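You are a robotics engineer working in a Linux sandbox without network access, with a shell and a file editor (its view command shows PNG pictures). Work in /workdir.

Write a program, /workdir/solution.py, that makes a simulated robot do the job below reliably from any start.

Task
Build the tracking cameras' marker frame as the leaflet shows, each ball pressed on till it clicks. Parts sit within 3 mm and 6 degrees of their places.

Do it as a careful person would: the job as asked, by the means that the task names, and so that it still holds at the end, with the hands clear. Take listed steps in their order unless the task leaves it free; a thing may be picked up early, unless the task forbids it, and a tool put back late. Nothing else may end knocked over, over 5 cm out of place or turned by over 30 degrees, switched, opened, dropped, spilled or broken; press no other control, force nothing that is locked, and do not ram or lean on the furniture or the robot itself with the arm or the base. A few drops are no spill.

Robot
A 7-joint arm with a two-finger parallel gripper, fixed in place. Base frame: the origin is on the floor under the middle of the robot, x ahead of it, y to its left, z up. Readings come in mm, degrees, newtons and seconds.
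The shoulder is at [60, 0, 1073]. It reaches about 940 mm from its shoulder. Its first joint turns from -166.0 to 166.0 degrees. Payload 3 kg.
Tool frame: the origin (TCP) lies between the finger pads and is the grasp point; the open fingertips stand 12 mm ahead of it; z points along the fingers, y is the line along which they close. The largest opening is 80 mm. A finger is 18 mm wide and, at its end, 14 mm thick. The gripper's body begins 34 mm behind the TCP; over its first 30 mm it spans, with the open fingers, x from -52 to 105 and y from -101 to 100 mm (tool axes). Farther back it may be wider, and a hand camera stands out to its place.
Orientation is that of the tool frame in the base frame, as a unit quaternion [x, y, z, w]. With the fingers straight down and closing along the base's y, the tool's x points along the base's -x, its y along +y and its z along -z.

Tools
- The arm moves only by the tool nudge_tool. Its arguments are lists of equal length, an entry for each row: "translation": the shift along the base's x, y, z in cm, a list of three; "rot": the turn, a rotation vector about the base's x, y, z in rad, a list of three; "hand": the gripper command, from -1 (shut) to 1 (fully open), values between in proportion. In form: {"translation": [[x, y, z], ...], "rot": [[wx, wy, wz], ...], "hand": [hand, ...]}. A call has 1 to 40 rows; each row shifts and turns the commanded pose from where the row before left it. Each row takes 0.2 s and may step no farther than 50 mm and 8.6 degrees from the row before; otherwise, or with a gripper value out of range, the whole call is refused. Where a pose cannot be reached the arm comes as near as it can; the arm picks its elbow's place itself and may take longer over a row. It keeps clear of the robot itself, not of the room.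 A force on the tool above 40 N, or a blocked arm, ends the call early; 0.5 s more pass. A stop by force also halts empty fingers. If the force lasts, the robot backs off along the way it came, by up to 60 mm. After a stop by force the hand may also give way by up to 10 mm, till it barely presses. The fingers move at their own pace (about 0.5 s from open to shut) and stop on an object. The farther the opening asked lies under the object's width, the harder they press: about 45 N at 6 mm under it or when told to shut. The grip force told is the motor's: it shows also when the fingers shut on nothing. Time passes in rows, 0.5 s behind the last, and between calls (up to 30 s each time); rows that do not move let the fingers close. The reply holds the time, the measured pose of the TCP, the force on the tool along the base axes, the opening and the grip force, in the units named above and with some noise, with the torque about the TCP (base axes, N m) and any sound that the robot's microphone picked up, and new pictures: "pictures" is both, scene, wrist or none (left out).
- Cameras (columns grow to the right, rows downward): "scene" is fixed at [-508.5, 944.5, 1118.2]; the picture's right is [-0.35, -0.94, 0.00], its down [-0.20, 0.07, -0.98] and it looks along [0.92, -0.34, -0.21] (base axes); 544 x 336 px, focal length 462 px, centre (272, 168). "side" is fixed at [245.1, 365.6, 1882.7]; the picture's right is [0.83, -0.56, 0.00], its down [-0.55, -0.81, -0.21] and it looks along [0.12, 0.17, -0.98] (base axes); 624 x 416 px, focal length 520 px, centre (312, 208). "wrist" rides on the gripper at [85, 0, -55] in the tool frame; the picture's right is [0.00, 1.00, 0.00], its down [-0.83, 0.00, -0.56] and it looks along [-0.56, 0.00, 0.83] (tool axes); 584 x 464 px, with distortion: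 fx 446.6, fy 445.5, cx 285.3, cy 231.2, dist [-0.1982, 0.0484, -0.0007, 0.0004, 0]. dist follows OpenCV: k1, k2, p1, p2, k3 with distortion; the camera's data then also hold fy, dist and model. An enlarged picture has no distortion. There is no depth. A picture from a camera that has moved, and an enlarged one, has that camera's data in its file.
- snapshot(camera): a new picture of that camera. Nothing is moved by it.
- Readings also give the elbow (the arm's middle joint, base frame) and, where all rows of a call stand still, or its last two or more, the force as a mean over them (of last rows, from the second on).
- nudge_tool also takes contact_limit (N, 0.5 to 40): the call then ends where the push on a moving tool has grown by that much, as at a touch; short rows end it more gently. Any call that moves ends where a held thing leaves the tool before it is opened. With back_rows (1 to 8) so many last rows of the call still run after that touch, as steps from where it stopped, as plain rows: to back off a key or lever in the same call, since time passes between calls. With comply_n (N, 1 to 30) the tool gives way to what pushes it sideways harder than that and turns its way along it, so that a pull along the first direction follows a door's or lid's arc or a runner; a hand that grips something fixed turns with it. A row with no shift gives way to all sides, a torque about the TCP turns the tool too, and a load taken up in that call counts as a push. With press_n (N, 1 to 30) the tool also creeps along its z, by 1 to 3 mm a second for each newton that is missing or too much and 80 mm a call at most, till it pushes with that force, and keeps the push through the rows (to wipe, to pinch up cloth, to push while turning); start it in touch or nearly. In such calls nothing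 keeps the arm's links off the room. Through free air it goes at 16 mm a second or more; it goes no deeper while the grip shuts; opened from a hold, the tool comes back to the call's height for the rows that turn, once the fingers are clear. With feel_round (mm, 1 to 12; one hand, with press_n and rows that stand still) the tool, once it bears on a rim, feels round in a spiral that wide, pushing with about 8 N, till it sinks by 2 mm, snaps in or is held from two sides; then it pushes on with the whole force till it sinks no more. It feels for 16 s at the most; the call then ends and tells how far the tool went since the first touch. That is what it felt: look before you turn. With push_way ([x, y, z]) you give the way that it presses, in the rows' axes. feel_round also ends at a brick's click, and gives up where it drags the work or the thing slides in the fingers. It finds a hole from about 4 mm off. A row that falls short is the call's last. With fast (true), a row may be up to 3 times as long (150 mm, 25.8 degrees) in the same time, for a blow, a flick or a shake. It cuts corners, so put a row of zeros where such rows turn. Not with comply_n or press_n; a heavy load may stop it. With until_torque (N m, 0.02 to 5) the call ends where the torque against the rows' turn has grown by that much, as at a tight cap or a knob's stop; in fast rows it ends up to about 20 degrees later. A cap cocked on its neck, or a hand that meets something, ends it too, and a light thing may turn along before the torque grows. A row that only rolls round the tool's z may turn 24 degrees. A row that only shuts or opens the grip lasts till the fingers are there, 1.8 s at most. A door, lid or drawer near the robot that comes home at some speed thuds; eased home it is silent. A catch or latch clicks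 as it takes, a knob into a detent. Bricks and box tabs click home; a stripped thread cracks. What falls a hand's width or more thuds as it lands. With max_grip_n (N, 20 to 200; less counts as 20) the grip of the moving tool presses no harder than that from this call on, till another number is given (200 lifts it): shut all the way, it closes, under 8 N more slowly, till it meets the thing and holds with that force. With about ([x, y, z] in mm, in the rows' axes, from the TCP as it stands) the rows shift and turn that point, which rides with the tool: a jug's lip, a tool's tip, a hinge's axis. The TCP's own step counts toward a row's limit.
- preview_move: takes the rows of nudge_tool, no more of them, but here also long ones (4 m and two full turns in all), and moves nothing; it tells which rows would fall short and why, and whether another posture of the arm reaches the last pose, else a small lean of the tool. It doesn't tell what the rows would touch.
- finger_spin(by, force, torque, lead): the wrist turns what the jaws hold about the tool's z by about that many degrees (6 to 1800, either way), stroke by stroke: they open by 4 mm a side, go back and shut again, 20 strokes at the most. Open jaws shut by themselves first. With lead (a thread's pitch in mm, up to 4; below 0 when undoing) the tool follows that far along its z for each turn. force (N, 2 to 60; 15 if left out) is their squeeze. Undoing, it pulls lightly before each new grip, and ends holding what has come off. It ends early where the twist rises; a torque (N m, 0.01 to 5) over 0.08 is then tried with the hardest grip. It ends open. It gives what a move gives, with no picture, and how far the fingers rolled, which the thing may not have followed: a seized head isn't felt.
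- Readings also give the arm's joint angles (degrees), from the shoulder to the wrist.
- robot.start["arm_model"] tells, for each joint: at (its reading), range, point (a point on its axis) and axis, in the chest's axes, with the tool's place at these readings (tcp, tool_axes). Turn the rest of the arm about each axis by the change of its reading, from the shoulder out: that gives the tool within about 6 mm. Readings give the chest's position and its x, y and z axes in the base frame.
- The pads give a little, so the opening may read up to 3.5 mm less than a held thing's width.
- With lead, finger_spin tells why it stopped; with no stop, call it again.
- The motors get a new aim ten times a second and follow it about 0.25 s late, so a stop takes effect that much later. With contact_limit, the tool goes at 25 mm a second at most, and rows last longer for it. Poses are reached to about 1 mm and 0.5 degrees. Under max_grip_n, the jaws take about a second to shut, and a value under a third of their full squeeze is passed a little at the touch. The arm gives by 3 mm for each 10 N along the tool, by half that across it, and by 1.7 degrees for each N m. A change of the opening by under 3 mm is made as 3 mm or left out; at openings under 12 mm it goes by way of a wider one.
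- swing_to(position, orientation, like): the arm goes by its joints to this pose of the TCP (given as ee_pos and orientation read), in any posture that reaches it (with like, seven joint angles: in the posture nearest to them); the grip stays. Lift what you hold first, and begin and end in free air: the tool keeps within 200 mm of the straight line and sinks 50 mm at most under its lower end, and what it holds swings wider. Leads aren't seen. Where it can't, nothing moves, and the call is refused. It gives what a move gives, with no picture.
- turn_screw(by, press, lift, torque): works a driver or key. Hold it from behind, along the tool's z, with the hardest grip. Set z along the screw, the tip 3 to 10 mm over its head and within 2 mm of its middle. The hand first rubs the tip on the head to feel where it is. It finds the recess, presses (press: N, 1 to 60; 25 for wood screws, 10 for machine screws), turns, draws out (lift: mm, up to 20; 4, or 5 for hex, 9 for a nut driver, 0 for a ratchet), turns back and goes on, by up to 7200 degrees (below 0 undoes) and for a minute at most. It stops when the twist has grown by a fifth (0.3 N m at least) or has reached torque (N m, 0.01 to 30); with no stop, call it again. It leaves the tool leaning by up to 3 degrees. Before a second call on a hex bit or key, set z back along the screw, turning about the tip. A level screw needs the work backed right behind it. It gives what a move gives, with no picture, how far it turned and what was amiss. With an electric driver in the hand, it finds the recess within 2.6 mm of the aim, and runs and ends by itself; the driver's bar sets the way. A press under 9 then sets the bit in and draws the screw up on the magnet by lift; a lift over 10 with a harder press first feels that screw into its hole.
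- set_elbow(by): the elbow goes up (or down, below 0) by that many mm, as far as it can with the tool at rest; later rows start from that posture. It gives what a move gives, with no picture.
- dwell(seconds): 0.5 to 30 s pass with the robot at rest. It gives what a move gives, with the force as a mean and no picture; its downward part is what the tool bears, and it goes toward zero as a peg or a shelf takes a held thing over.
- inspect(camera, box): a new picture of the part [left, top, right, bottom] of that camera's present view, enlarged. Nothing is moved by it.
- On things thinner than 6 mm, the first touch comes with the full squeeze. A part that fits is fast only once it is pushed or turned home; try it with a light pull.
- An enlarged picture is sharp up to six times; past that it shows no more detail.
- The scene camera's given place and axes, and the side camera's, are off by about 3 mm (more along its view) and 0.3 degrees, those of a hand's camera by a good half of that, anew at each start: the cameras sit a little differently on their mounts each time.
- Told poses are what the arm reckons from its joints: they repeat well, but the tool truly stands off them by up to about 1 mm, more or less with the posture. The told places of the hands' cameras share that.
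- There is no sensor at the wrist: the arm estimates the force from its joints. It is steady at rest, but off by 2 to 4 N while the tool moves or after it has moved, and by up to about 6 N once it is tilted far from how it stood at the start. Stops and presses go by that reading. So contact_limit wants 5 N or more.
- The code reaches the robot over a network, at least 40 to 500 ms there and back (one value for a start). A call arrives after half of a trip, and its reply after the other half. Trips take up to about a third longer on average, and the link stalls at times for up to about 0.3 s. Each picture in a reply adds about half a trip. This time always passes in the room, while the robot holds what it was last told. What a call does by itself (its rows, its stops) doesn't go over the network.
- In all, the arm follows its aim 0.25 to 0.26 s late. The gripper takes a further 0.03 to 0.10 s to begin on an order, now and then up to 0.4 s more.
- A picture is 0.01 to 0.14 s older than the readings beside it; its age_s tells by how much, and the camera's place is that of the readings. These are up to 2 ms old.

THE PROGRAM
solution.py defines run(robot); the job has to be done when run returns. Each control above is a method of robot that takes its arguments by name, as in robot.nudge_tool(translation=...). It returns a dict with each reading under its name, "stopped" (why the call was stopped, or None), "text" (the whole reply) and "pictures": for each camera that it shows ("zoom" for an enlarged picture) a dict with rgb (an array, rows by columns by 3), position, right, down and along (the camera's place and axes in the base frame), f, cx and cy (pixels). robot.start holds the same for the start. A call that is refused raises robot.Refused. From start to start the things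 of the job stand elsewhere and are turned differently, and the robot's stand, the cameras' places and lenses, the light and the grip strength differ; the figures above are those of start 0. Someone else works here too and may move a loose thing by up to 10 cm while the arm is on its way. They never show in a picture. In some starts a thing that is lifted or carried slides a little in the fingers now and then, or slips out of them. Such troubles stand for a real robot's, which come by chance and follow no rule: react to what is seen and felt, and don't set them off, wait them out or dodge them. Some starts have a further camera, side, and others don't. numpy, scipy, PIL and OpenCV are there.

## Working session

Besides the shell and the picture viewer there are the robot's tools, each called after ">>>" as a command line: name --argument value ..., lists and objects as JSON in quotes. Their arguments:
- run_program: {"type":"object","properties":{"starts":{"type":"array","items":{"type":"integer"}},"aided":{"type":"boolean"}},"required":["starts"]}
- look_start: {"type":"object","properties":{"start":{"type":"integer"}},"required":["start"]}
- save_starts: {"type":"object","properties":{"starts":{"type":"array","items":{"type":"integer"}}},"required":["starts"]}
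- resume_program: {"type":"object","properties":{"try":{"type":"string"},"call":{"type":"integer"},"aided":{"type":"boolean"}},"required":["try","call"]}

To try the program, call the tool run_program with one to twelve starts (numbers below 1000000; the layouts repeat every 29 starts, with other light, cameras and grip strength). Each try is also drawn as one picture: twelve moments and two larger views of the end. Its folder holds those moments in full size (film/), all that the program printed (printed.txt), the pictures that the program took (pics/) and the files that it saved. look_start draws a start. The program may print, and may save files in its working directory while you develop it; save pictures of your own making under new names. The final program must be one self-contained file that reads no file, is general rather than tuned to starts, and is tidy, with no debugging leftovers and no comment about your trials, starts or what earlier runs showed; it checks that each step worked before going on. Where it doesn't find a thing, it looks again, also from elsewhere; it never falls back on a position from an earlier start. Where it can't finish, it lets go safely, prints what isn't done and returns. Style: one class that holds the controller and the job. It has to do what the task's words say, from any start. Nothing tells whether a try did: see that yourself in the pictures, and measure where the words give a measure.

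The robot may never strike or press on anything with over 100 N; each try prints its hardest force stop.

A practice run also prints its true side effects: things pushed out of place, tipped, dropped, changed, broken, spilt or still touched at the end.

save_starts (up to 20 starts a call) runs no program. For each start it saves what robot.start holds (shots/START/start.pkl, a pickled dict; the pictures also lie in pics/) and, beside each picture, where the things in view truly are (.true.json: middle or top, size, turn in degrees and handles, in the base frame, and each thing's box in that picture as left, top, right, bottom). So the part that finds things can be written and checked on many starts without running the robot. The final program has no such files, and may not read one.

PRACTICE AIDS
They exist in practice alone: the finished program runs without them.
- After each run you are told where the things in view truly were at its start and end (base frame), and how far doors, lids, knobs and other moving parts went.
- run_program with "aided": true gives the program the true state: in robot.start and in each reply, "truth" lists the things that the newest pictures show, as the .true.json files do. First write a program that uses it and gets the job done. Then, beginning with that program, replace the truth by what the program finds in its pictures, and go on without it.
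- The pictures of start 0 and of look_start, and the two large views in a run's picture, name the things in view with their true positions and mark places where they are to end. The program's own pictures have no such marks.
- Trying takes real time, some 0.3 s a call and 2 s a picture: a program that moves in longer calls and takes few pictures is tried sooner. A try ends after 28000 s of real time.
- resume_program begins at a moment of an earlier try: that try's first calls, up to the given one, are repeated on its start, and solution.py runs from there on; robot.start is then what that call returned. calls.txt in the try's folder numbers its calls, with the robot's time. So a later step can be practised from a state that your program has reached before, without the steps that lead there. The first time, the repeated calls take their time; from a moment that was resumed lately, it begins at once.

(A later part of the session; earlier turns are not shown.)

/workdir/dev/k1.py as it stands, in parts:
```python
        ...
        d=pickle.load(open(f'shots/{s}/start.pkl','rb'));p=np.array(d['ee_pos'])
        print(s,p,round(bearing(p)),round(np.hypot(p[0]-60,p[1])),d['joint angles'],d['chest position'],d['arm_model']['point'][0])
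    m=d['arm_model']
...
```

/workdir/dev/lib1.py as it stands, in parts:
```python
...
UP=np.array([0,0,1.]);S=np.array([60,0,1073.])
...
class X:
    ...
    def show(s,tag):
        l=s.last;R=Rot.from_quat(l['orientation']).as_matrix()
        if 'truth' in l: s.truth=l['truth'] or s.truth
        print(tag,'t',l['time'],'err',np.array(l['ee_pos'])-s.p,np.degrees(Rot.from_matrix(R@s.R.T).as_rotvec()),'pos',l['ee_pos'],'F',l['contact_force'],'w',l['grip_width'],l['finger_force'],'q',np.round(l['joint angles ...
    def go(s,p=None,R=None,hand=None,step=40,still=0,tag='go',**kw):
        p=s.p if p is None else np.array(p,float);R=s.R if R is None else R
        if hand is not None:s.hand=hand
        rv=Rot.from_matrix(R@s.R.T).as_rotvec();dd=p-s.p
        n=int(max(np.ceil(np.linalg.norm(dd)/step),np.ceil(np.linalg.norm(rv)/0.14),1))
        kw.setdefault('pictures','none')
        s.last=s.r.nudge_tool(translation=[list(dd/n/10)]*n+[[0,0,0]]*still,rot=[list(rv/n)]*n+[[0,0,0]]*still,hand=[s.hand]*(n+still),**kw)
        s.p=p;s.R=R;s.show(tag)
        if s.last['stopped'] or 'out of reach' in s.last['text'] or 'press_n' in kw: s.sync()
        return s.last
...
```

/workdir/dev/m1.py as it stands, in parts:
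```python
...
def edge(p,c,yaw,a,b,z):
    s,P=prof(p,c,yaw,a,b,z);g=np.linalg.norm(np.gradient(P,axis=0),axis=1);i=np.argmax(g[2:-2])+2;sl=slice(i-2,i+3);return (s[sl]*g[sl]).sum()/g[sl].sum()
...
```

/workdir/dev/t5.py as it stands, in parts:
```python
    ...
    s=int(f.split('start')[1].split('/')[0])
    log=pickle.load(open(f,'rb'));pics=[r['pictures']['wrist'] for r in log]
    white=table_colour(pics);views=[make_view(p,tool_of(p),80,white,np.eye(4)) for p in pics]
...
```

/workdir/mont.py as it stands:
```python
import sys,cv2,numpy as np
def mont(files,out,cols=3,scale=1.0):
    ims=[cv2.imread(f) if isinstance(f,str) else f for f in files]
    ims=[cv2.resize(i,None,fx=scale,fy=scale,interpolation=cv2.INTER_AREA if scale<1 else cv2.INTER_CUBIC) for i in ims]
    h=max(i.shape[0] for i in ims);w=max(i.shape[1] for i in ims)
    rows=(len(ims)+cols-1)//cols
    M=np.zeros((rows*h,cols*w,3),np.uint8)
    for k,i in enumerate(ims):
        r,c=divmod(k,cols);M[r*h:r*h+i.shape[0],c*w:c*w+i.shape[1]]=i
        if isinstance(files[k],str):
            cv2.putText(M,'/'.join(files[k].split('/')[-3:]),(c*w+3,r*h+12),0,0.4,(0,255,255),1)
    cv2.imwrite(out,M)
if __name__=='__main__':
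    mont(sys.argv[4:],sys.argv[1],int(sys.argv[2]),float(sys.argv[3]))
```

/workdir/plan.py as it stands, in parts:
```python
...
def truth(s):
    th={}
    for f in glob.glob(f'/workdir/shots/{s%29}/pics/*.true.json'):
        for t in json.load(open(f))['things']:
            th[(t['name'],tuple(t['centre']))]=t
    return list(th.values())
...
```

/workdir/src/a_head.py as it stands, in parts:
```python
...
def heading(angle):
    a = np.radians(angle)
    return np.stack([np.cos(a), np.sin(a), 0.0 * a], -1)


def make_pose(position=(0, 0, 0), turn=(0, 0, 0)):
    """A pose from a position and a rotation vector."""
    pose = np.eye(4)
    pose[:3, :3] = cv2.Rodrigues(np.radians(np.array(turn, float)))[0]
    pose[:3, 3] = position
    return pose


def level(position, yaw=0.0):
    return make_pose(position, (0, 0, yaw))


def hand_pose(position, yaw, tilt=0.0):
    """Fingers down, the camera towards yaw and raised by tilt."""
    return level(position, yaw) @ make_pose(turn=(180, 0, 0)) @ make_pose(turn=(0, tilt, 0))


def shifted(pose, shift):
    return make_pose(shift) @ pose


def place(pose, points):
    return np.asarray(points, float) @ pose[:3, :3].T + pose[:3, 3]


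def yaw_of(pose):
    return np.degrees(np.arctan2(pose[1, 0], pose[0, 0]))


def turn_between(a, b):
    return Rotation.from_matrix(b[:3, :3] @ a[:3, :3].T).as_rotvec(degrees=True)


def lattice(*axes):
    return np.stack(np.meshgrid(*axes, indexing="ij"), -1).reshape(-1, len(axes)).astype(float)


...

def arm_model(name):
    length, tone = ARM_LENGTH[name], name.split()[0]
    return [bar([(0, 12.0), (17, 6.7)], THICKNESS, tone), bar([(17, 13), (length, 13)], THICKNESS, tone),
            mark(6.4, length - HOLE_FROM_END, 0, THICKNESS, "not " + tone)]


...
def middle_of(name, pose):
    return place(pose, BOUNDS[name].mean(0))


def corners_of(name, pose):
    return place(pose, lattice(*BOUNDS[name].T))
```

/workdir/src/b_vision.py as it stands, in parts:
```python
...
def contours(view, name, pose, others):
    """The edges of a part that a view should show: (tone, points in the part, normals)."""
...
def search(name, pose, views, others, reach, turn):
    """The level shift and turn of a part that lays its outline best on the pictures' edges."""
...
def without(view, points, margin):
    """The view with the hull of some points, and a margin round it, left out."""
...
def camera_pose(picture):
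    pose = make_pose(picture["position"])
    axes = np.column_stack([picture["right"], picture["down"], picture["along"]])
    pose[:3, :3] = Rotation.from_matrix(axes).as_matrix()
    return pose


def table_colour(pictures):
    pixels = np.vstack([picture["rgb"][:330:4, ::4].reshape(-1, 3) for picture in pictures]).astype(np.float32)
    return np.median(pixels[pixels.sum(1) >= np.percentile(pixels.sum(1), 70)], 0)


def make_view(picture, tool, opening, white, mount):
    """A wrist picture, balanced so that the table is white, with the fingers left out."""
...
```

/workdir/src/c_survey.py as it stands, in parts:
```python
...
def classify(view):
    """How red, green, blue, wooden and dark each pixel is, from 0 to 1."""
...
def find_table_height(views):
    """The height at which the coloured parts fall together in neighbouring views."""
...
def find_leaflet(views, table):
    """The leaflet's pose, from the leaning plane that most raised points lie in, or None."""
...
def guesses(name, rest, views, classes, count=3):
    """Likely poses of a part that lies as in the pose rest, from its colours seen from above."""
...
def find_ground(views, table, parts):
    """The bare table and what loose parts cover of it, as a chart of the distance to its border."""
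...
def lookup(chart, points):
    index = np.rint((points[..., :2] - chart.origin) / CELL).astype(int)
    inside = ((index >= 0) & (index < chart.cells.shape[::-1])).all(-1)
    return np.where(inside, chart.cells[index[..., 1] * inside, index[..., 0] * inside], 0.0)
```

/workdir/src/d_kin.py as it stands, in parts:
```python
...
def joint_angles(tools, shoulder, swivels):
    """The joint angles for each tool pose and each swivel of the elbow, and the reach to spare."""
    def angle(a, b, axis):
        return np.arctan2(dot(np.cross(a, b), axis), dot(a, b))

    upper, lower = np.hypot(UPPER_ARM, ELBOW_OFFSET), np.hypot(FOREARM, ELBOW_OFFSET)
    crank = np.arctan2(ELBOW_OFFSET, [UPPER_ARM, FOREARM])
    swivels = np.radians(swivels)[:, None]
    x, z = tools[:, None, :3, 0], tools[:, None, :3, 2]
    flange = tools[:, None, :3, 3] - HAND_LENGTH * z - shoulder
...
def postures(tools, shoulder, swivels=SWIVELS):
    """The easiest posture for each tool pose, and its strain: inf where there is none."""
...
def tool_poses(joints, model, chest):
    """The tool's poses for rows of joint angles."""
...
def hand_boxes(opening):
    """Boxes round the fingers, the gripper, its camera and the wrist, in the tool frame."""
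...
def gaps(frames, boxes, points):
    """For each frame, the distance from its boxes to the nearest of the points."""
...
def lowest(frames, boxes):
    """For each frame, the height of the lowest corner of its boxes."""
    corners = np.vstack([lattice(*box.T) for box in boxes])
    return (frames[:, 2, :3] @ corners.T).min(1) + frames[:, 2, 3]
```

View /workdir/tmp/a.png

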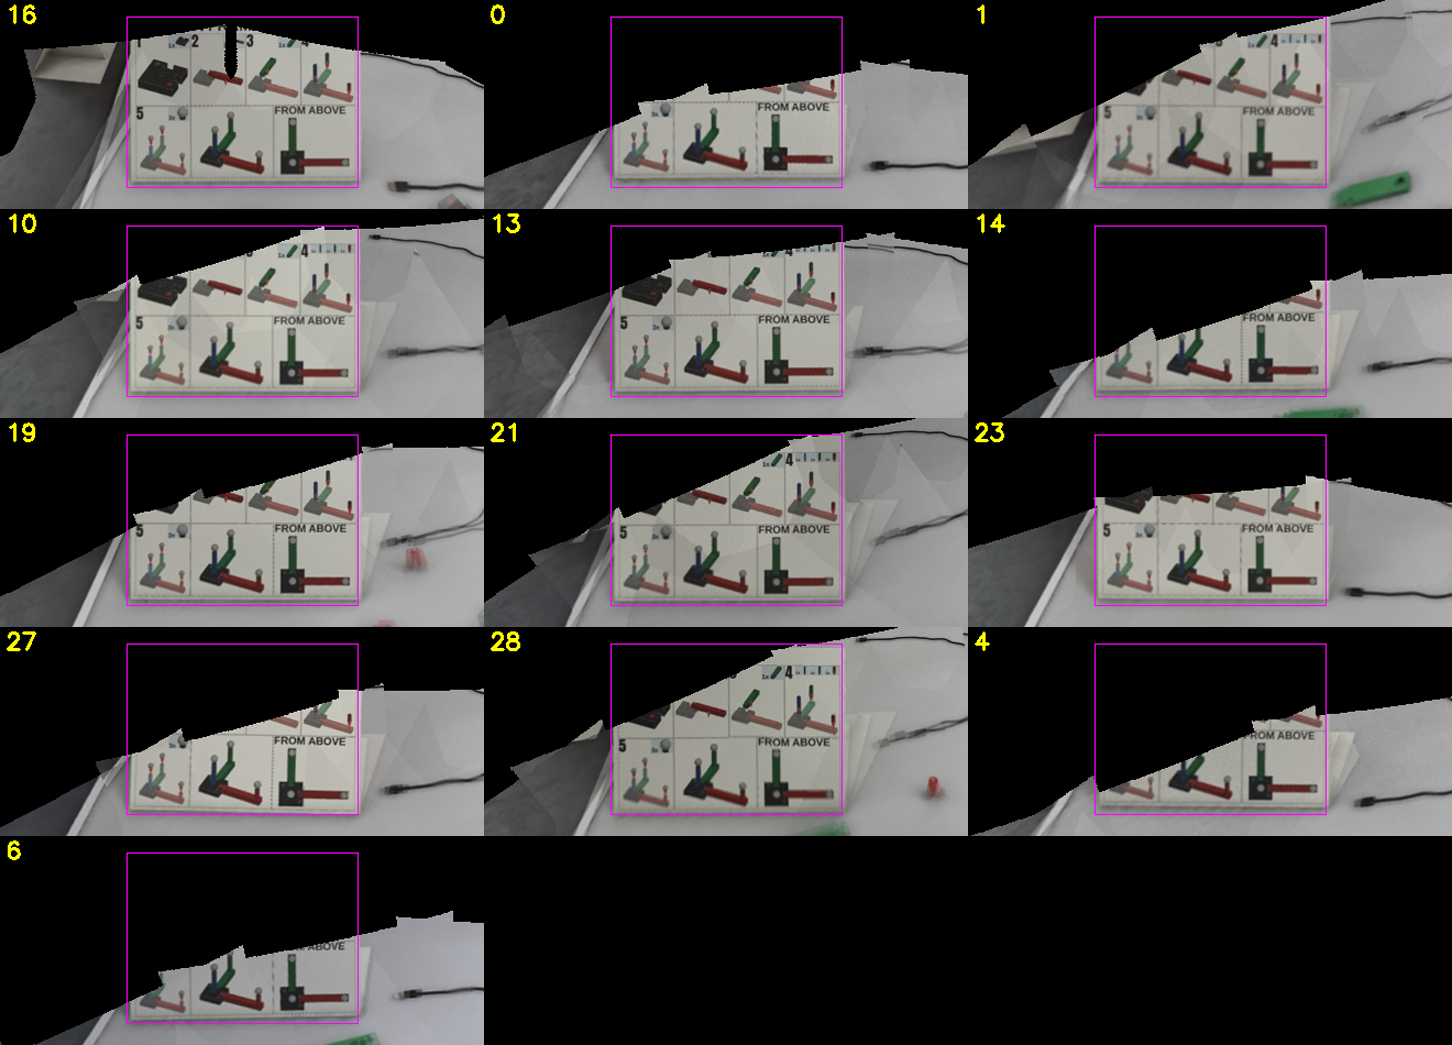

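```bash
cd /workdir; grep -n "45" dev/e2.py dev/e3.py | cut -c1-260; grep -h -i "drag\|touch\|TRUE" runs/010_start6/printed.txt | cut -c1-210; grep -h "^insert\|^feel\|^down" runs/008_start1/printed.txt | cut -c1-330
```

```text
dev/e2.py:14:    x.go(x.p+[0,0,-45],still=0,tag='down',step=50)
dev/e3.py:8:        az=np.degrees(np.arctan2(p[1],p[0]-60));yaw=(yaw-az-45)%360+45+az
dev/e3.py:18:    g=c+d(y+45)*36
dev/e3.py:20:    c,y=tr('corner block');g=c+d(y+45)*36
   TRUE green arm [894.0, 303.0, 784.0] -73.0 0 [774.0, 794.0]
   TRUE green arm [894.0, 303.0, 784.0] -73.0 0 [774.0, 794.0]
touch t 13.3 err [-0.32 -0.08  5.2 ] [ 0.02 -0.04 -0.18] pos [886.6, 326.9, 808.8] F [0.7, 0.0, 2.4] w 0.0 23.0 q [  18   79    8   41  -19   26 -165] {'stopped in row 4': "the force on the tool changed by as m
drag t 19.4 err [-0.21 -0.51  1.5 ] [ 0.11 -0.24  0.15] pos [830.0, 305.9, 808.8] F [3.1, 1.7, 3.7] w 0.0 22.8 q [  18   61    3   75  -23    9 -156] {}
   TRUE green arm [855.0, 294.0, 784.0] -50.0 0 [774.0, 794.0]
   TRUE green arm [855.0, 294.0, 784.0] -50.0 0 [774.0, 794.0]
   TRUE green arm [855.0, 294.0, 784.0] -50.0 0 [774.0, 794.0]
touch t 31.3 err [ 0.44 -0.09  5.17] [-0.01 -0.26  0.19] pos [872.9, 275.1, 808.7] F [0.1, 2.1, 1.5] w 0.0 22.8 q [  15   68    5   59  -15   23 -166] {'stopped in row 4': "the force on the tool changed by as m
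drag t 36.0 err [-0.62 -0.49 -2.8 ] [0. 0. 0.] pos [816.0, 253.8, 805.9] F [0.7, 1.3, 0.8] w 0.0 22.2 q [  15   56    2   84  -18   11 -161] {}
   TRUE green arm [825.0, 280.0, 784.0] -70.0 0 [774.0, 794.0]
   TRUE red arm [753.0, 530.0, 784.0] -107.0 0 [774.0, 794.0]
   TRUE red arm [753.0, 530.0, 784.0] -107.0 0 [774.0, 794.0]
touch t 48.0 err [0.97 0.1  5.15] [ 0.16  0.03 -0.08] pos [741.6, 483.6, 808.5] F [0.5, 0.5, -0.5] w 0.0 22.3 q [  33   64    4   66  -10   26 -168] {'stopped in row 4': "the force on the tool changed by as muc
drag t 53.7 err [-0.78  0.27  1.5 ] [ 0.05 -0.1  -0.11] pos [701.1, 453.5, 808.5] F [1.4, 0.5, 3.3] w 0.0 23.0 q [  33   54    3   85  -12   16 -166] {}
   TRUE red arm [727.0, 507.0, 784.0] -110.0 0 [774.0, 794.0]
down t 36.3 err [0.42 0.07 0.7 ] [-0.22  0.07  0.12] pos [307.1, 501.1, 789.7] F [1.1, 1.0, 0.3] w 48.1 0.0 q [ 61  30   3 124  -3  26 -81] {'stops so far': '1, the hardest at 40 N'}
insert t 45.2 err [ 0.29  0.54 25.5 ] [ 0.26 -0.25 -0.05] pos [514.5, 439.6, 809.5] F [1.4, -0.7, 0.6] w 25.7 34.0 q [ 43  36   1 108  -1  35 -11] {'stops so far': '1, the hardest at 40 N', 'stopped in row 5': "the force on the tool changed by as much as was asked; the commanded pose now lies on the row's line, as far along as t
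feel t 62.6 err [-2.1  2.2 -0.2] [0.2  0.11 0.36] pos [512.4, 441.8, 809.3] F [1.4, -1.7, 4.9] w 25.7 34.1 q [ 42  36   2 108  -2  35 -11] {'the tool went since the first touch': [-2.1, 2.0, 0.1], 'stops so far': '1, the hardest at 40 N'}
down t 73.0 err [0.1 0.3 0. ] [-0.22  0.13 -0.1 ] pos [743.1, 334.3, 875.0] F [1.3, 0.8, 0.6] w 47.8 0.1 q [26 52  0 68  0 60 36] {'stops so far': '1, the hardest at 40 N'}
insert t 85.9 err [ 0.4  0.2 32.8] [-0.22  0.13 -0.1 ] pos [471.4, 377.2, 872.8] F [0.8, -0.8, 2.5] w 16.4 33.7 q [ 37  19   5 126  -3  36  55] {'stops so far': '1, the hardest at 40 N', 'stopped in row 9': "the force on the tool changed by as much as was asked; the commanded pose now lies on the row's line, as far along as the 
feel t 103.4 err [-2.1  1.  -1.2] [-0.37 -0.31 -0.81] pos [469.3, 378.2, 871.6] F [1.0, -4.2, 9.5] w 16.4 33.8 q [ 38  19   5 126  -4  36  56] {'the tool went since the first touch': [-2.1, 1.2, -1.4], 'stops so far': '1, the hardest at 40 N'}
down t 114.6 err [-0.4 -0.1 -0.3] [-0.1   0.12  0.02] pos [786.6, 264.9, 814.7] F [0.8, -0.9, 1.2] w 48.4 0.2 q [20 61  0 61  0 58 30] {'stops so far': '1, the hardest at 40 N'}
insert t 127.0 err [ 0.3 -0.1 16.1] [-0.11  0.01  0.02] pos [471.3, 376.9, 909.1] F [0.3, 0.7, 2.9] w 22.9 34.4 q [ 36  15   7 125  -3  40  54] {'stops so far': '1, the hardest at 40 N', 'stopped in row 6': "the force on the tool changed by as much as was asked; the commanded pose now lies on the row's line, as far along as the 
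feel t 144.4 err [-1.7  2.1 -0.2] [ 0.21 -0.25 -0.92] pos [469.6, 379.0, 908.9] F [0.9, -1.2, 8.5] w 22.9 34.2 q [ 36  15   7 126  -3  40  56] {'the tool went since the first touch': [-2.1, 1.6, 0.0], 'stops so far': '1, the hardest at 40 N'}
```

```bash
cd /workdir; python - <<'E'
import numpy as np
from plan import truth
for s in range(29):
    T=truth(s);o=f'{s:2d} '
    for t in sorted(T,key=lambda t:t['name']):
        if t['name'] in('red arm','green arm','red post','corner block','blue post'):
            c=np.array(t['centre'][:2])-[60,0];b=np.degrees(np.arctan2(c[1],c[0]))
            o+=f"{t['name'][:7]} r{np.hypot(*c):.0f} b{b:.0f}"+(f" y{(t['yaw']-b+180)%360-180:.0f}" if 'post' not in t['name'] else '')+' | '
    print(o)
print({t['name'] for s in range(29) for t in truth(s)})
E
```

```text
 0 blue po r670 b42 | corner  r658 b65 y-89 | green a r795 b65 y-98 | red arm r714 b78 y-160 | red pos r655 b28 | 
 1 blue po r760 b26 | corner  r560 b42 y14 | green a r668 b51 y-99 | red arm r563 b67 y80 | red pos r585 b11 | 
 2 blue po r616 b26 | corner  r692 b44 y148 | green a r569 b59 y-126 | red arm r714 b81 y47 | red pos r795 b35 | 
 3 blue po r663 b28 | corner  r756 b67 y-111 | green a r765 b77 y-176 | red arm r647 b52 y-139 | red pos r712 b43 | 
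 4 blue po r678 b35 | corner  r729 b66 y-174 | green a r850 b77 y-75 | red arm r740 b81 y-107 | red pos r700 b49 | 
 5 blue po r607 b39 | corner  r614 b61 y121 | green a r681 b71 y1 | red arm r776 b82 y126 | red pos r656 b21 | 
 6 blue po r725 b1 | corner  r765 b25 y70 | green a r887 b20 y-93 | red arm r872 b37 y-144 | red pos r804 b10 | 
 7 blue po r716 b32 | corner  r673 b49 y50 | green a r856 b73 y127 | red arm r788 b81 y-139 | red pos r766 b49 | 
 8 blue po r633 b32 | corner  r571 b67 y160 | green a r763 b85 y166 | red arm r724 b72 y-117 | red pos r719 b45 | 
 9 blue po r828 b31 | corner  r694 b48 y-157 | green a r720 b75 y111 | red arm r719 b60 y-156 | red pos r657 b21 | 
10 blue po r562 b-22 | corner  r508 b4 y52 | green a r602 b27 y11 | red arm r687 b42 y155 | red pos r769 b-5 | 
11 blue po r754 b44 | corner  r620 b57 y-0 | green a r670 b74 y20 | red arm r798 b84 y11 | red pos r625 b28 | 
12 blue po r780 b30 | corner  r613 b44 y154 | green a r778 b76 y15 | red arm r681 b64 y168 | red pos r738 b55 | 
13 blue po r703 b30 | corner  r597 b42 y44 | green a r671 b59 y-70 | red arm r634 b74 y-132 | red pos r587 b19 | 
14 blue po r663 b45 | corner  r703 b64 y-134 | green a r839 b67 y-110 | red arm r782 b86 y-116 | red pos r761 b42 | 
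15 blue po r639 b46 | corner  r690 b61 y-41 | green a r593 b75 y-145 | red arm r747 b86 y63 | red pos r622 b66 | 
16 blue po r691 b46 | corner  r742 b62 y72 | green a r628 b86 y-87 | red arm r430 b91 y-84 | red pos r835 b48 | 
17 blue po r652 b23 | corner  r680 b51 y-132 | green a r735 b62 y79 | red arm r719 b80 y111 | red pos r789 b46 | 
18 blue po r686 b41 | corner  r674 b58 y61 | green a r657 b72 y-114 | red arm r768 b71 y-138 | red pos r484 b40 | 
19 blue po r708 b33 | corner  r763 b76 y3 | green a r694 b65 y-40 | red arm r649 b56 y-20 | red pos r822 b48 | 
20 blue po r732 b38 | corner  r655 b64 y-12 | green a r806 b74 y52 | red arm r725 b87 y17 | red pos r739 b58 | 
21 blue po r679 b28 | corner  r474 b48 y-151 | green a r613 b68 y129 | red arm r703 b87 y9 | red pos r573 b45 | 
22 blue po r630 b34 | corner  r589 b57 y126 | green a r796 b73 y61 | red arm r680 b77 y-119 | red pos r611 b19 | 
23 blue po r799 b23 | corner  r696 b38 y60 | green a r748 b69 y-98 | red arm r667 b73 y39 | red pos r626 b23 | 
24 blue po r674 b27 | corner  r573 b60 y170 | green a r761 b72 y49 | red arm r667 b59 y-97 | red pos r684 b40 | 
25 blue po r731 b25 | corner  r721 b43 y139 | green a r655 b55 y-176 | red arm r708 b66 y46 | red pos r805 b23 | 
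26 blue po r800 b31 | corner  r741 b53 y-42 | green a r808 b69 y-96 | red arm r633 b69 y-102 | red pos r637 b42 | 
27 blue po r674 b37 | corner  r678 b55 y-117 | green a r750 b66 y-49 | red arm r778 b80 y-71 | red pos r744 b27 | 
28 blue po r593 b27 | corner  r534 b64 y-98 | green a r681 b70 y73 | red arm r718 b84 y98 | red pos r666 b50 | 
{'green post', 'red post', 'leaflet', 'green arm', 'charging plug', 'red arm', 'marker ball', 'blue post', 'marker holder', 'corner block'}
```

```bash
cd /workdir; cat > src/e_parts.py <<'E'


# Each part with the one that carries it, in the leaflet's order.
BASES = {"red arm": "block", "green arm": "block",
         "blue post": "block", "green post": "green arm", "red post": "red arm",
         **dict(zip(BALLS, POST_LENGTH))}
SEATS = {"red arm": level((24.3, 0, 0)), "green arm": level((0, 24.3, 0), 90),
         **{post: level((ARM_LENGTH.get(BASES[post], HOLE_FROM_END) - HOLE_FROM_END, 0, THICKNESS - SPIGOT))
            for post in POST_LENGTH},
         **{ball: level((0, 0, POST_LENGTH[BASES[ball]] - STUD)) for ball in BALLS}}
HOLDER_SLOTS = {"post": [(x, y, HOLDER_HEIGHT - SPIGOT) for x in (-55, 0, 55) for y in (-30, 30)],
                "ball": [(x, y, HOLDER_HEIGHT) for x in (-55, 0, 55) for y in (-30, 30)]}

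KINDS = {"block": Kind(width=46, opening=62, depth=0, round=False),
         "arm": Kind(width=26, opening=44, depth=THICKNESS, round=False),
         "post": Kind(width=17, opening=36, depth=SPIGOT, round=True),
         "ball": Kind(width=23, opening=44, depth=STUD, round=True)}
MARGINS = {"leaflet": 14.0, "red post": 7.0}
BLOCKED = 6.0


def kind_of(name):
    return name.split()[-1]


def is_round(name):
    return kind_of(name) in ("post", "ball")


def levels(rows, height):
    """Level poses from rows of x, y and yaw."""
    poses = np.tile(level((0, 0, height)), (len(rows), 1, 1))
    poses[:, :2, 3], poses[:, :3, 0], poses[:, :3, 1] = rows[:, :2], heading(rows[:, 2]), heading(rows[:, 2] + 90)
    return poses


def spun(name, pose):
    """The poses of a part that cannot be told from the given one."""
    return pose @ levels(lattice([0], [0], np.arange(0, 360, 15 if is_round(name) else 360)), 0)


def grips_of(name, anyhow=False):
    """The tool's poses on a part, and their costs. Unless anyhow, the camera sees the end that goes in."""
    if name == "block":
        options = [(hand_pose(36 * heading(45) + 15 * UP, yaw, tilt), tilt / 30) for yaw in (45, 225) for tilt in (0, 18)]
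    elif name in ARM_LENGTH:
        stations = np.linspace(32, ARM_LENGTH[name] - 16, 6) if anyhow else (42, 54, 66)
        options = [(hand_pose((x, 0, 16), yaw, tilt), abs(x - 60) / 60 + abs(tilt - 10) / 40)
                   for x in stations for yaw in (180, 0)[:1 + anyhow] for tilt in (-10, 0, 10, 22)]
    else:
        height = POST_LENGTH[name] - 20 if name in POST_LENGTH else BALL_CENTRE + 1.5
        options = [(hand_pose((0, 0, height), 0, tilt), abs(tilt - 10) / 25) for tilt in (0, 10, 20, 30)]
    return tuple(map(np.array, zip(*options)))


def clouds_of(parts, *left_out):
    return {name: place(pose, CLOUDS[name]) for name, pose in parts.items() if name not in left_out}


def completed(parts):
    """The parts as they will stand once the frame is built on the block."""
    parts = dict(parts)
    for name, base in BASES.items():
        parts[name] = parts[base] @ SEATS[name]
    return parts


def swept(frames, boxes):
    """Points that fill the boxes in all of the frames."""
    points = np.vstack([lattice(*(np.linspace(a, b, int((b - a) / 15) + 2) for a, b in box.T)) for box in boxes])
    return np.unique(np.rint(np.vstack([place(frame, points) for frame in frames]) / 12), axis=0) * 12
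E
cat > src/f_job.py <<'E'


class FrameBuilder:
    """Finds the parts with the hand camera, plans each move round them and builds the frame."""

    def __init__(self, robot):
        self.robot = robot
        start = robot.start
        self.model, self.chest = start["arm_model"], np.array(start["chest position"])
        self.shoulder = self.chest + self.model["point"][0]
        self.read(start)
        self.tool = self.aim = tool_poses(np.array([self.model["at"]]), self.model, self.chest)[0]
        self.lens = np.linalg.inv(self.tool) @ camera_pose(start["pictures"]["wrist"])
        self.bearing = self.bearing_of(self.tool[:3, 3])
        self.opening = 80.0
        self.mount = np.eye(4)
        self.white = self.table = self.ground = None
        self.parts, self.built = {}, set()
        self.held = self.grip = None
        self.surveys = 0
        self.surveyed = self.calibrated = self.sited = False

    # Moving

    def read(self, reply):
        self.reply = reply
        self.tool = make_pose(reply["ee_pos"], Rotation.from_quat(reply["orientation"]).as_rotvec(degrees=True))
        self.joints = np.array(reply["joint angles"])
        self.width = reply["grip_width"]

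    def bearing_of(self, point):
        x, y = (point - self.shoulder)[:2]
        return np.degrees(np.arctan2(y, x))

    def move(self, target, step=40.0, **options):
        """Goes straight to a pose, and tells whether nothing ended the move early."""
        shift, turn = target[:3, 3] - self.aim[:3, 3], turn_between(self.aim, target)
        rows = min(int(max(np.linalg.norm(shift) / step, np.linalg.norm(turn) / min(step / 2, 7.5))) + 1, 40)
        self.read(self.robot.nudge_tool(
            translation=[(shift / rows / 10).tolist()] * rows, rot=[np.radians(turn / rows).tolist()] * rows,
            hand=[self.opening / 40 - 1] * rows, pictures="none", **options))
        arrived = not self.reply["stopped"] and "out of reach" not in self.reply["text"]
        self.aim = target if arrived else self.tool
        self.check_hold()
        return arrived

    def rise(self, height, step=40.0):
        return self.move(shifted(self.aim, height * UP), step)

    def set_opening(self, opening):
        if opening != self.opening:
            self.opening = opening
            self.read(self.robot.nudge_tool(translation=[[0, 0, 0]] * 3, rot=[[0, 0, 0]] * 3,
                                            hand=[opening / 40 - 1] * 3, pictures="none"))

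    def check_hold(self):
        if self.held and self.width < KINDS[kind_of(self.held)].width - 7:
            name, self.held = self.held, None
            del self.parts[name]
            raise RuntimeError(f"the {name} has left the fingers")

    def is_free(self, tools):
        """Whether the hand and what it holds stay well clear of everything at these poses."""
        if self.table is None:
            return True
        bodies = [(tools, hand_boxes(self.width))]
        if self.held:
            bodies.append((tools @ self.grip, BOUNDS[self.held][None]))
        return all(lowest(*body).min() > self.table + 25
                   and all(gaps(*body, points).min() > MARGINS.get(name, 3) + 8
                           for name, points in clouds_of(self.parts, self.held).items()) for body in bodies)

    def travel(self, target):
        """Swings to a pose by the lowest free way, rising before and sinking after as needed."""
        for _ in range(14):
            ends = np.array([shifted(target, lift * UP) for lift in
                             np.arange(0, max(self.aim[2, 3] - target[2, 3], 0) + 70, 22)])
            for end, joints, strain in zip(ends, *postures(ends, self.shoulder)):
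                way = tool_poses(np.linspace(self.joints, joints, 40), self.model, self.chest)
                if np.isfinite(strain) and self.is_free(way) and self.swing(end, joints):
                    if end[2, 3] > target[2, 3] and not self.move(target):
                        raise RuntimeError("the hand was stopped on its way")
                    return
            if not self.rise(25):
                self.move(shifted(self.aim, -30 * heading(self.bearing_of(self.aim[:3, 3]))))
        raise RuntimeError("there is no free way for the hand")

    def swing(self, target, joints):
        try:
            self.read(self.robot.swing_to(position=target[:3, 3].tolist(), like=joints.tolist(),
                                          orientation=Rotation.from_matrix(target[:3, :3]).as_quat().tolist()))
        except self.robot.Refused:
            return False
        self.aim = self.tool if self.reply["stopped"] else target
        self.check_hold()
        if self.reply["stopped"]:
            raise RuntimeError("the hand was stopped on its way")
        return True

    def sink(self, distance, give, step=1.2):
        """Lowers the tool by a distance, or till it lags so far behind its aim; tells how far it went."""
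        top, lag = self.tool[2, 3], self.tool[2, 3] - self.aim[2, 3]
        while top - self.tool[2, 3] < distance and self.tool[2, 3] - self.aim[2, 3] - lag < give:
            if not self.rise(-step):
                break
        return top - self.tool[2, 3]

    def unload(self):
        self.rise(max(self.tool[2, 3] - self.aim[2, 3] - 0.5, 0.0), step=4)

    # Seeing

    def snap(self):
        picture = self.robot.snapshot(camera="wrist")["pictures"]["wrist"]
        self.tool = camera_pose(picture) @ np.linalg.inv(self.lens)
        if self.held:
            self.parts[self.held] = self.tool @ self.grip
        return picture, self.tool, self.width

    def look(self):
        return make_view(*self.snap(), self.white, self.mount)

    def others(self, name):
        return {other: pose for other, pose in self.parts.items() if other != name}

    def match(self, name, pose, view, reach):
        """A part's pose near the expected one, and the share of its outline that the view bears out."""
        turn = 0 if is_round(name) else 4
        pose = search(name, pose, [view], self.others(name), reach, turn)
        return fit(name, pose, [view], self.others(name), (3, 3, 0.3, 0, 0, turn), reach / 3)[:2]

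    def locate(self, name, views):
        """Measures a part from near: its height from all the views, its place from the last."""
        others, turn = self.others(name), 0 if is_round(name) else 1
        pose, support = self.match(name, self.parts[name], views[-1], 9 if len(views) == 1 else 2.5)
        if len(views) > 1:
            pose = fit(name, pose, [views[0], views[-1]], others, (2, 2, 2, 0, 0, turn), 1.2)[0]
            pose, support, _ = fit(name, pose, views[-1:], others, (0.3, 0.3, 0, 0, 0, 0.3 * turn), 1.0)
        if support < 0.4:
            raise RuntimeError(f"the {name} is not where it was")
        self.parts[name] = pose

    def best_match(self, name, poses, views):
        """Of some likely poses of a part, the one that the views bear out best, or None."""
        best, best_support = None, 0.45
        for pose in poses:
            sizes = [sum(len(edge[1]) for edge in contours(view, name, pose, self.others(name))) for view in views]
            pose, support = self.match(name, pose, views[np.argmax(sizes)], 9)
            middle = middle_of(name, pose)[None]
            taken = any(gaps(other[None], BOUNDS[n][None], middle)[0] == 0 for n, other in self.others(name).items())
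            if support > best_support and not taken:
                best, best_support = pose, support
        return best

    def find(self, name, views, classes):
        pose = None
        if is_round(name) and "holder" in self.parts:
            slots = [self.parts["holder"] @ make_pose(slot) for slot in HOLDER_SLOTS[kind_of(name)]]
            pose = self.best_match(name, slots, views)
        if pose is None and name not in BALLS:
            pose = self.best_match(name, guesses(name, make_pose(self.table * UP), views, classes), views)
        return pose

    def survey(self):
        """Looks over the table from high up, from other places each time, and finds all the parts."""
        radius, tilt = ((520, 12), (560, 18), (470, 8), (600, 24))[self.surveys % 4]
        self.surveys += 1
        self.set_opening(80.0)
        bearings = np.linspace(max(self.bearing - 75, -95), min(self.bearing + 75, 95), 8)
        if self.bearing_of(self.tool[:3, 3]) > bearings.mean():
            bearings = bearings[::-1]
        shots = []
        for bearing in bearings:
            self.travel(hand_pose(self.shoulder + radius * heading(bearing) + 225 * UP, bearing + 180, tilt))
            shots.append(self.snap())
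        self.white = table_colour([shot[0] for shot in shots])
        self.interpret([make_view(*shot, self.white, self.mount) for shot in shots])

    def interpret(self, views):
        if not self.calibrated:
            self.table = find_table_height(views)
        leaflet = find_leaflet(views, self.table)
        if leaflet is not None:
            self.parts["leaflet"] = leaflet
        elif "leaflet" not in self.parts:
            raise RuntimeError("the leaflet is not in sight")
        self.bearing = self.bearing_of(self.parts.get("block", self.tool)[:3, 3]) if False else self.bearing
        views = [without(view, corners_of("leaflet", self.parts["leaflet"]), 3) for view in views]
        classes = [classify(view) for view in views]
        known, self.parts = self.parts, {"leaflet": self.parts["leaflet"]}
        for name in ("holder", "block", *BASES):
            if name in self.built and BASES[name] in self.parts:
                pose = self.parts[BASES[name]] @ SEATS[name]
            else:
                pose = self.best_match(name, [known[name]], views) if name in known else None
                pose = self.find(name, views, classes) if pose is None else pose
            if pose is not None:
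                self.parts[name] = pose
        missing = [name for name in MODELS if name not in self.parts]
        if missing:
            raise RuntimeError("not in sight: " + ", ".join(missing))
        self.ground = find_ground(views, self.table, self.parts)
        self.surveyed, self.sited = True, False

    def viewpoints(self, spot, distance, tilt):
        """The free poses, all round, from which the camera looks at a spot."""
        tools = np.array([hand_pose((0, 0, 0), yaw, tilt) for yaw in range(0, 360, 15)])
        tools[:, :3, 3] = spot - (tools @ self.lens @ [0, 0, distance, 1])[:, :3]
        strains = postures(tools, self.shoulder)[1]
        return [tool for tool, strain in zip(tools, strains) if strain < 1.2 and self.is_free(tool[None])]

    def calibrate(self):
        """Finds the camera's true place on the hand, and the table's height, from views round the block."""
        views, seen = [], []
        for tilt in (30, 0, 30, 0, 30, 0):
            tools = self.viewpoints(middle_of("block", self.parts["block"]), 250, tilt)
            if tools:
                seen.append(max(tools, key=lambda tool: sum(np.linalg.norm(turn_between(tool, other)) ** 0.5
                                                            for other in seen)))
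                self.travel(seen[-1])
                views.append(self.look())
                self.locate("block", views[-1:])
        pose, support, mount = fit("block", self.parts["block"], views, self.others("block"), (5, 5, 8, 0, 0, 3),
                                   reach=6, camera_slack=(1, 1, 1, 0.1, 0.1, 0.1))
        if len(views) < 3 or support < 0.3:
            raise RuntimeError("the views of the block disagree")
        self.parts = {name: shifted(part, (pose[2, 3] - self.table) * UP) for name, part in self.parts.items()}
        self.parts["block"], self.table, self.mount = pose, pose[2, 3], self.mount @ mount
        self.calibrated, self.surveyed = True, False

    # Planning

    def is_loose(self, name):
        return name in BASES and name not in self.built

    def rooms(self, frames, boxes, clouds):
        """For each thing and each way (a row of frames), the room that the boxes leave beyond its margin."""
        return {name: gaps(frames.reshape(-1, 4, 4), boxes, points).reshape(frames.shape[:2]).min(1)
                - MARGINS.get(name, 3) for name, points in clouds.items()}

    def crowding(self, frames, boxes, clouds):
        cost = np.zeros(len(frames))
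        for name, room in self.rooms(frames, boxes, clouds).items():
            cost += np.where(room < 0, BLOCKED if self.is_loose(name) else np.inf, 0.6 * np.maximum(1 - room / 18, 0) ** 2)
        return cost

    def effort(self, name, ways, clouds, swivels=SWIVELS):
        """The cost of each way (a row of tool poses) for the hand that is opened for a part."""
        boxes, tools = hand_boxes(KINDS[kind_of(name)].opening), ways.reshape(-1, 4, 4)
        joints, strain = postures(tools, self.shoulder, swivels)
        strain[lowest(tools, boxes) < self.table + 0.5] = np.inf
        cost = strain.reshape(ways.shape[:2]).max(1)
        cost[(np.abs(np.diff(joints.reshape(*ways.shape[:2], 7), axis=1)) > 90).any((1, 2))] = np.inf
        possible = np.isfinite(cost)
        cost[possible] += self.crowding(ways[possible], boxes, clouds)
        return cost

    def efforts(self, name, poses, grips, clouds):
        return self.effort(name, (poses[:, None] @ grips).reshape(-1, 1, 4, 4), clouds).reshape(len(poses), -1)

    def plan(self, name, parts, goals, goal_costs, anyhow=False):
        """The cheapest way to take a part and to set it down at one of the goals."""
        clouds, starts = clouds_of(parts, name), spun(name, parts[name])
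        grips, costs = grips_of(name, anyhow)
        takes, puts = self.efforts(name, starts, grips, clouds), self.efforts(name, goals, grips, clouds)
        puts += goal_costs[:, None]
        costs = costs + takes.min(0) + puts.min(0)
        best = np.argmin(costs)
        return Plan(costs[best], grips[best], starts[takes[:, best].argmin()], goals[puts[:, best].argmin()])

    def plan_fitting(self, name, parts):
        goals = spun(name, parts[BASES[name]] @ SEATS[name])
        outward = (goals[0] - parts["block"])[:3, 3] * FLAT
        against_arm = np.maximum(goals[:, :3, 0] @ outward / (np.linalg.norm(outward) + 10) - 0.4, 0)
        crowding = self.crowding(goals[:1, None], BOUNDS[name][None], clouds_of(parts, name, BASES[name]))
        return self.plan(name, parts, goals, crowding + 4 * against_arm * is_round(name))

    def outlook(self, site):
        """The cost of building the frame with the block at a site."""
        parts, cost = {**self.parts, "block": site}, 0.0
        for name, base in BASES.items():
            cost += min(self.plan_fitting(name, parts).cost, 3 * BLOCKED)
            parts[name] = parts[base] @ SEATS[name]
        return cost

    def places(self, name, reach, spacing, turns, outline):
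        """Level poses round a part at which an outline lies on the table, with their costs."""
        pose = self.parts[name]
        steps = np.arange(-reach, reach + 1, spacing)
        moves = lattice(steps, steps, turns)
        poses = levels(moves + [*pose[:2, 3], yaw_of(pose)], self.table)
        points = np.einsum("nij,pj->npi", poses[:, :3, :3], outline) + poses[:, None, :3, 3]
        room = lookup(self.ground, points).min(1)
        radii = np.linalg.norm((points - self.shoulder) * FLAT, axis=2)
        costs = (np.linalg.norm(moves[:, :2], axis=1) / 300 + np.abs(moves[:, 2]) / 240
                 + 3 * np.maximum(1 - room / 30, 0) ** 2 + (np.maximum(radii.max(1) - 720, 0) / 70) ** 2
                 + (np.maximum(380 - radii.min(1), 0) / 50) ** 2)
        return poses[room > 3], costs[room > 3]

    def plan_site(self):
        """Where to slide the block so that the frame can be built there, and by which grip."""
        frame = completed({"block": np.eye(4)})
        outline = np.vstack([place(frame[name], CLOUDS[name][CLOUDS[name][:, 2] == 0][::2])
                             for name in ("block", *ARM_LENGTH)])
        block = self.parts["block"]
        sites, costs = self.places("block", 300, 20, np.arange(-180, 180, 15), outline)
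        sites, costs = cheapest(1500, sites, costs)
        gone, fitting = ["block"], np.zeros(len(sites))
        for name in ARM_LENGTH:
            gone.append(name)
            clouds, grips = clouds_of(self.parts, *gone), grips_of(name)[0][[5, 7]]
            fitting += self.efforts(name, sites @ frame[name], grips, clouds).min(1)
            fitting += self.crowding(sites[:, None] @ frame[name], BOUNDS[name][None], clouds)
        for name in POST_LENGTH:
            apart = (sites @ frame[name] - self.parts["holder"])[:, :2, 3]
            fitting += 2 * np.maximum(1 - np.linalg.norm(apart, axis=1) / 220, 0)
        sites, costs, _ = cheapest(250, sites, costs, costs + fitting)
        slides = [self.plan_slide(site) for site in sites]
        costs = costs + [slide.cost + 0.7 * (not np.allclose(slide.goal, block, atol=3)) for slide in slides]
        shortlist = np.argsort(costs + _ - cheapest(250, sites, _)[1] * 0)[:12]
        return min((slides[k]._replace(cost=costs[k] + self.outlook(sites[k])) for k in shortlist),
                   key=lambda plan: plan.cost)
E
```

```text
(no output)
```

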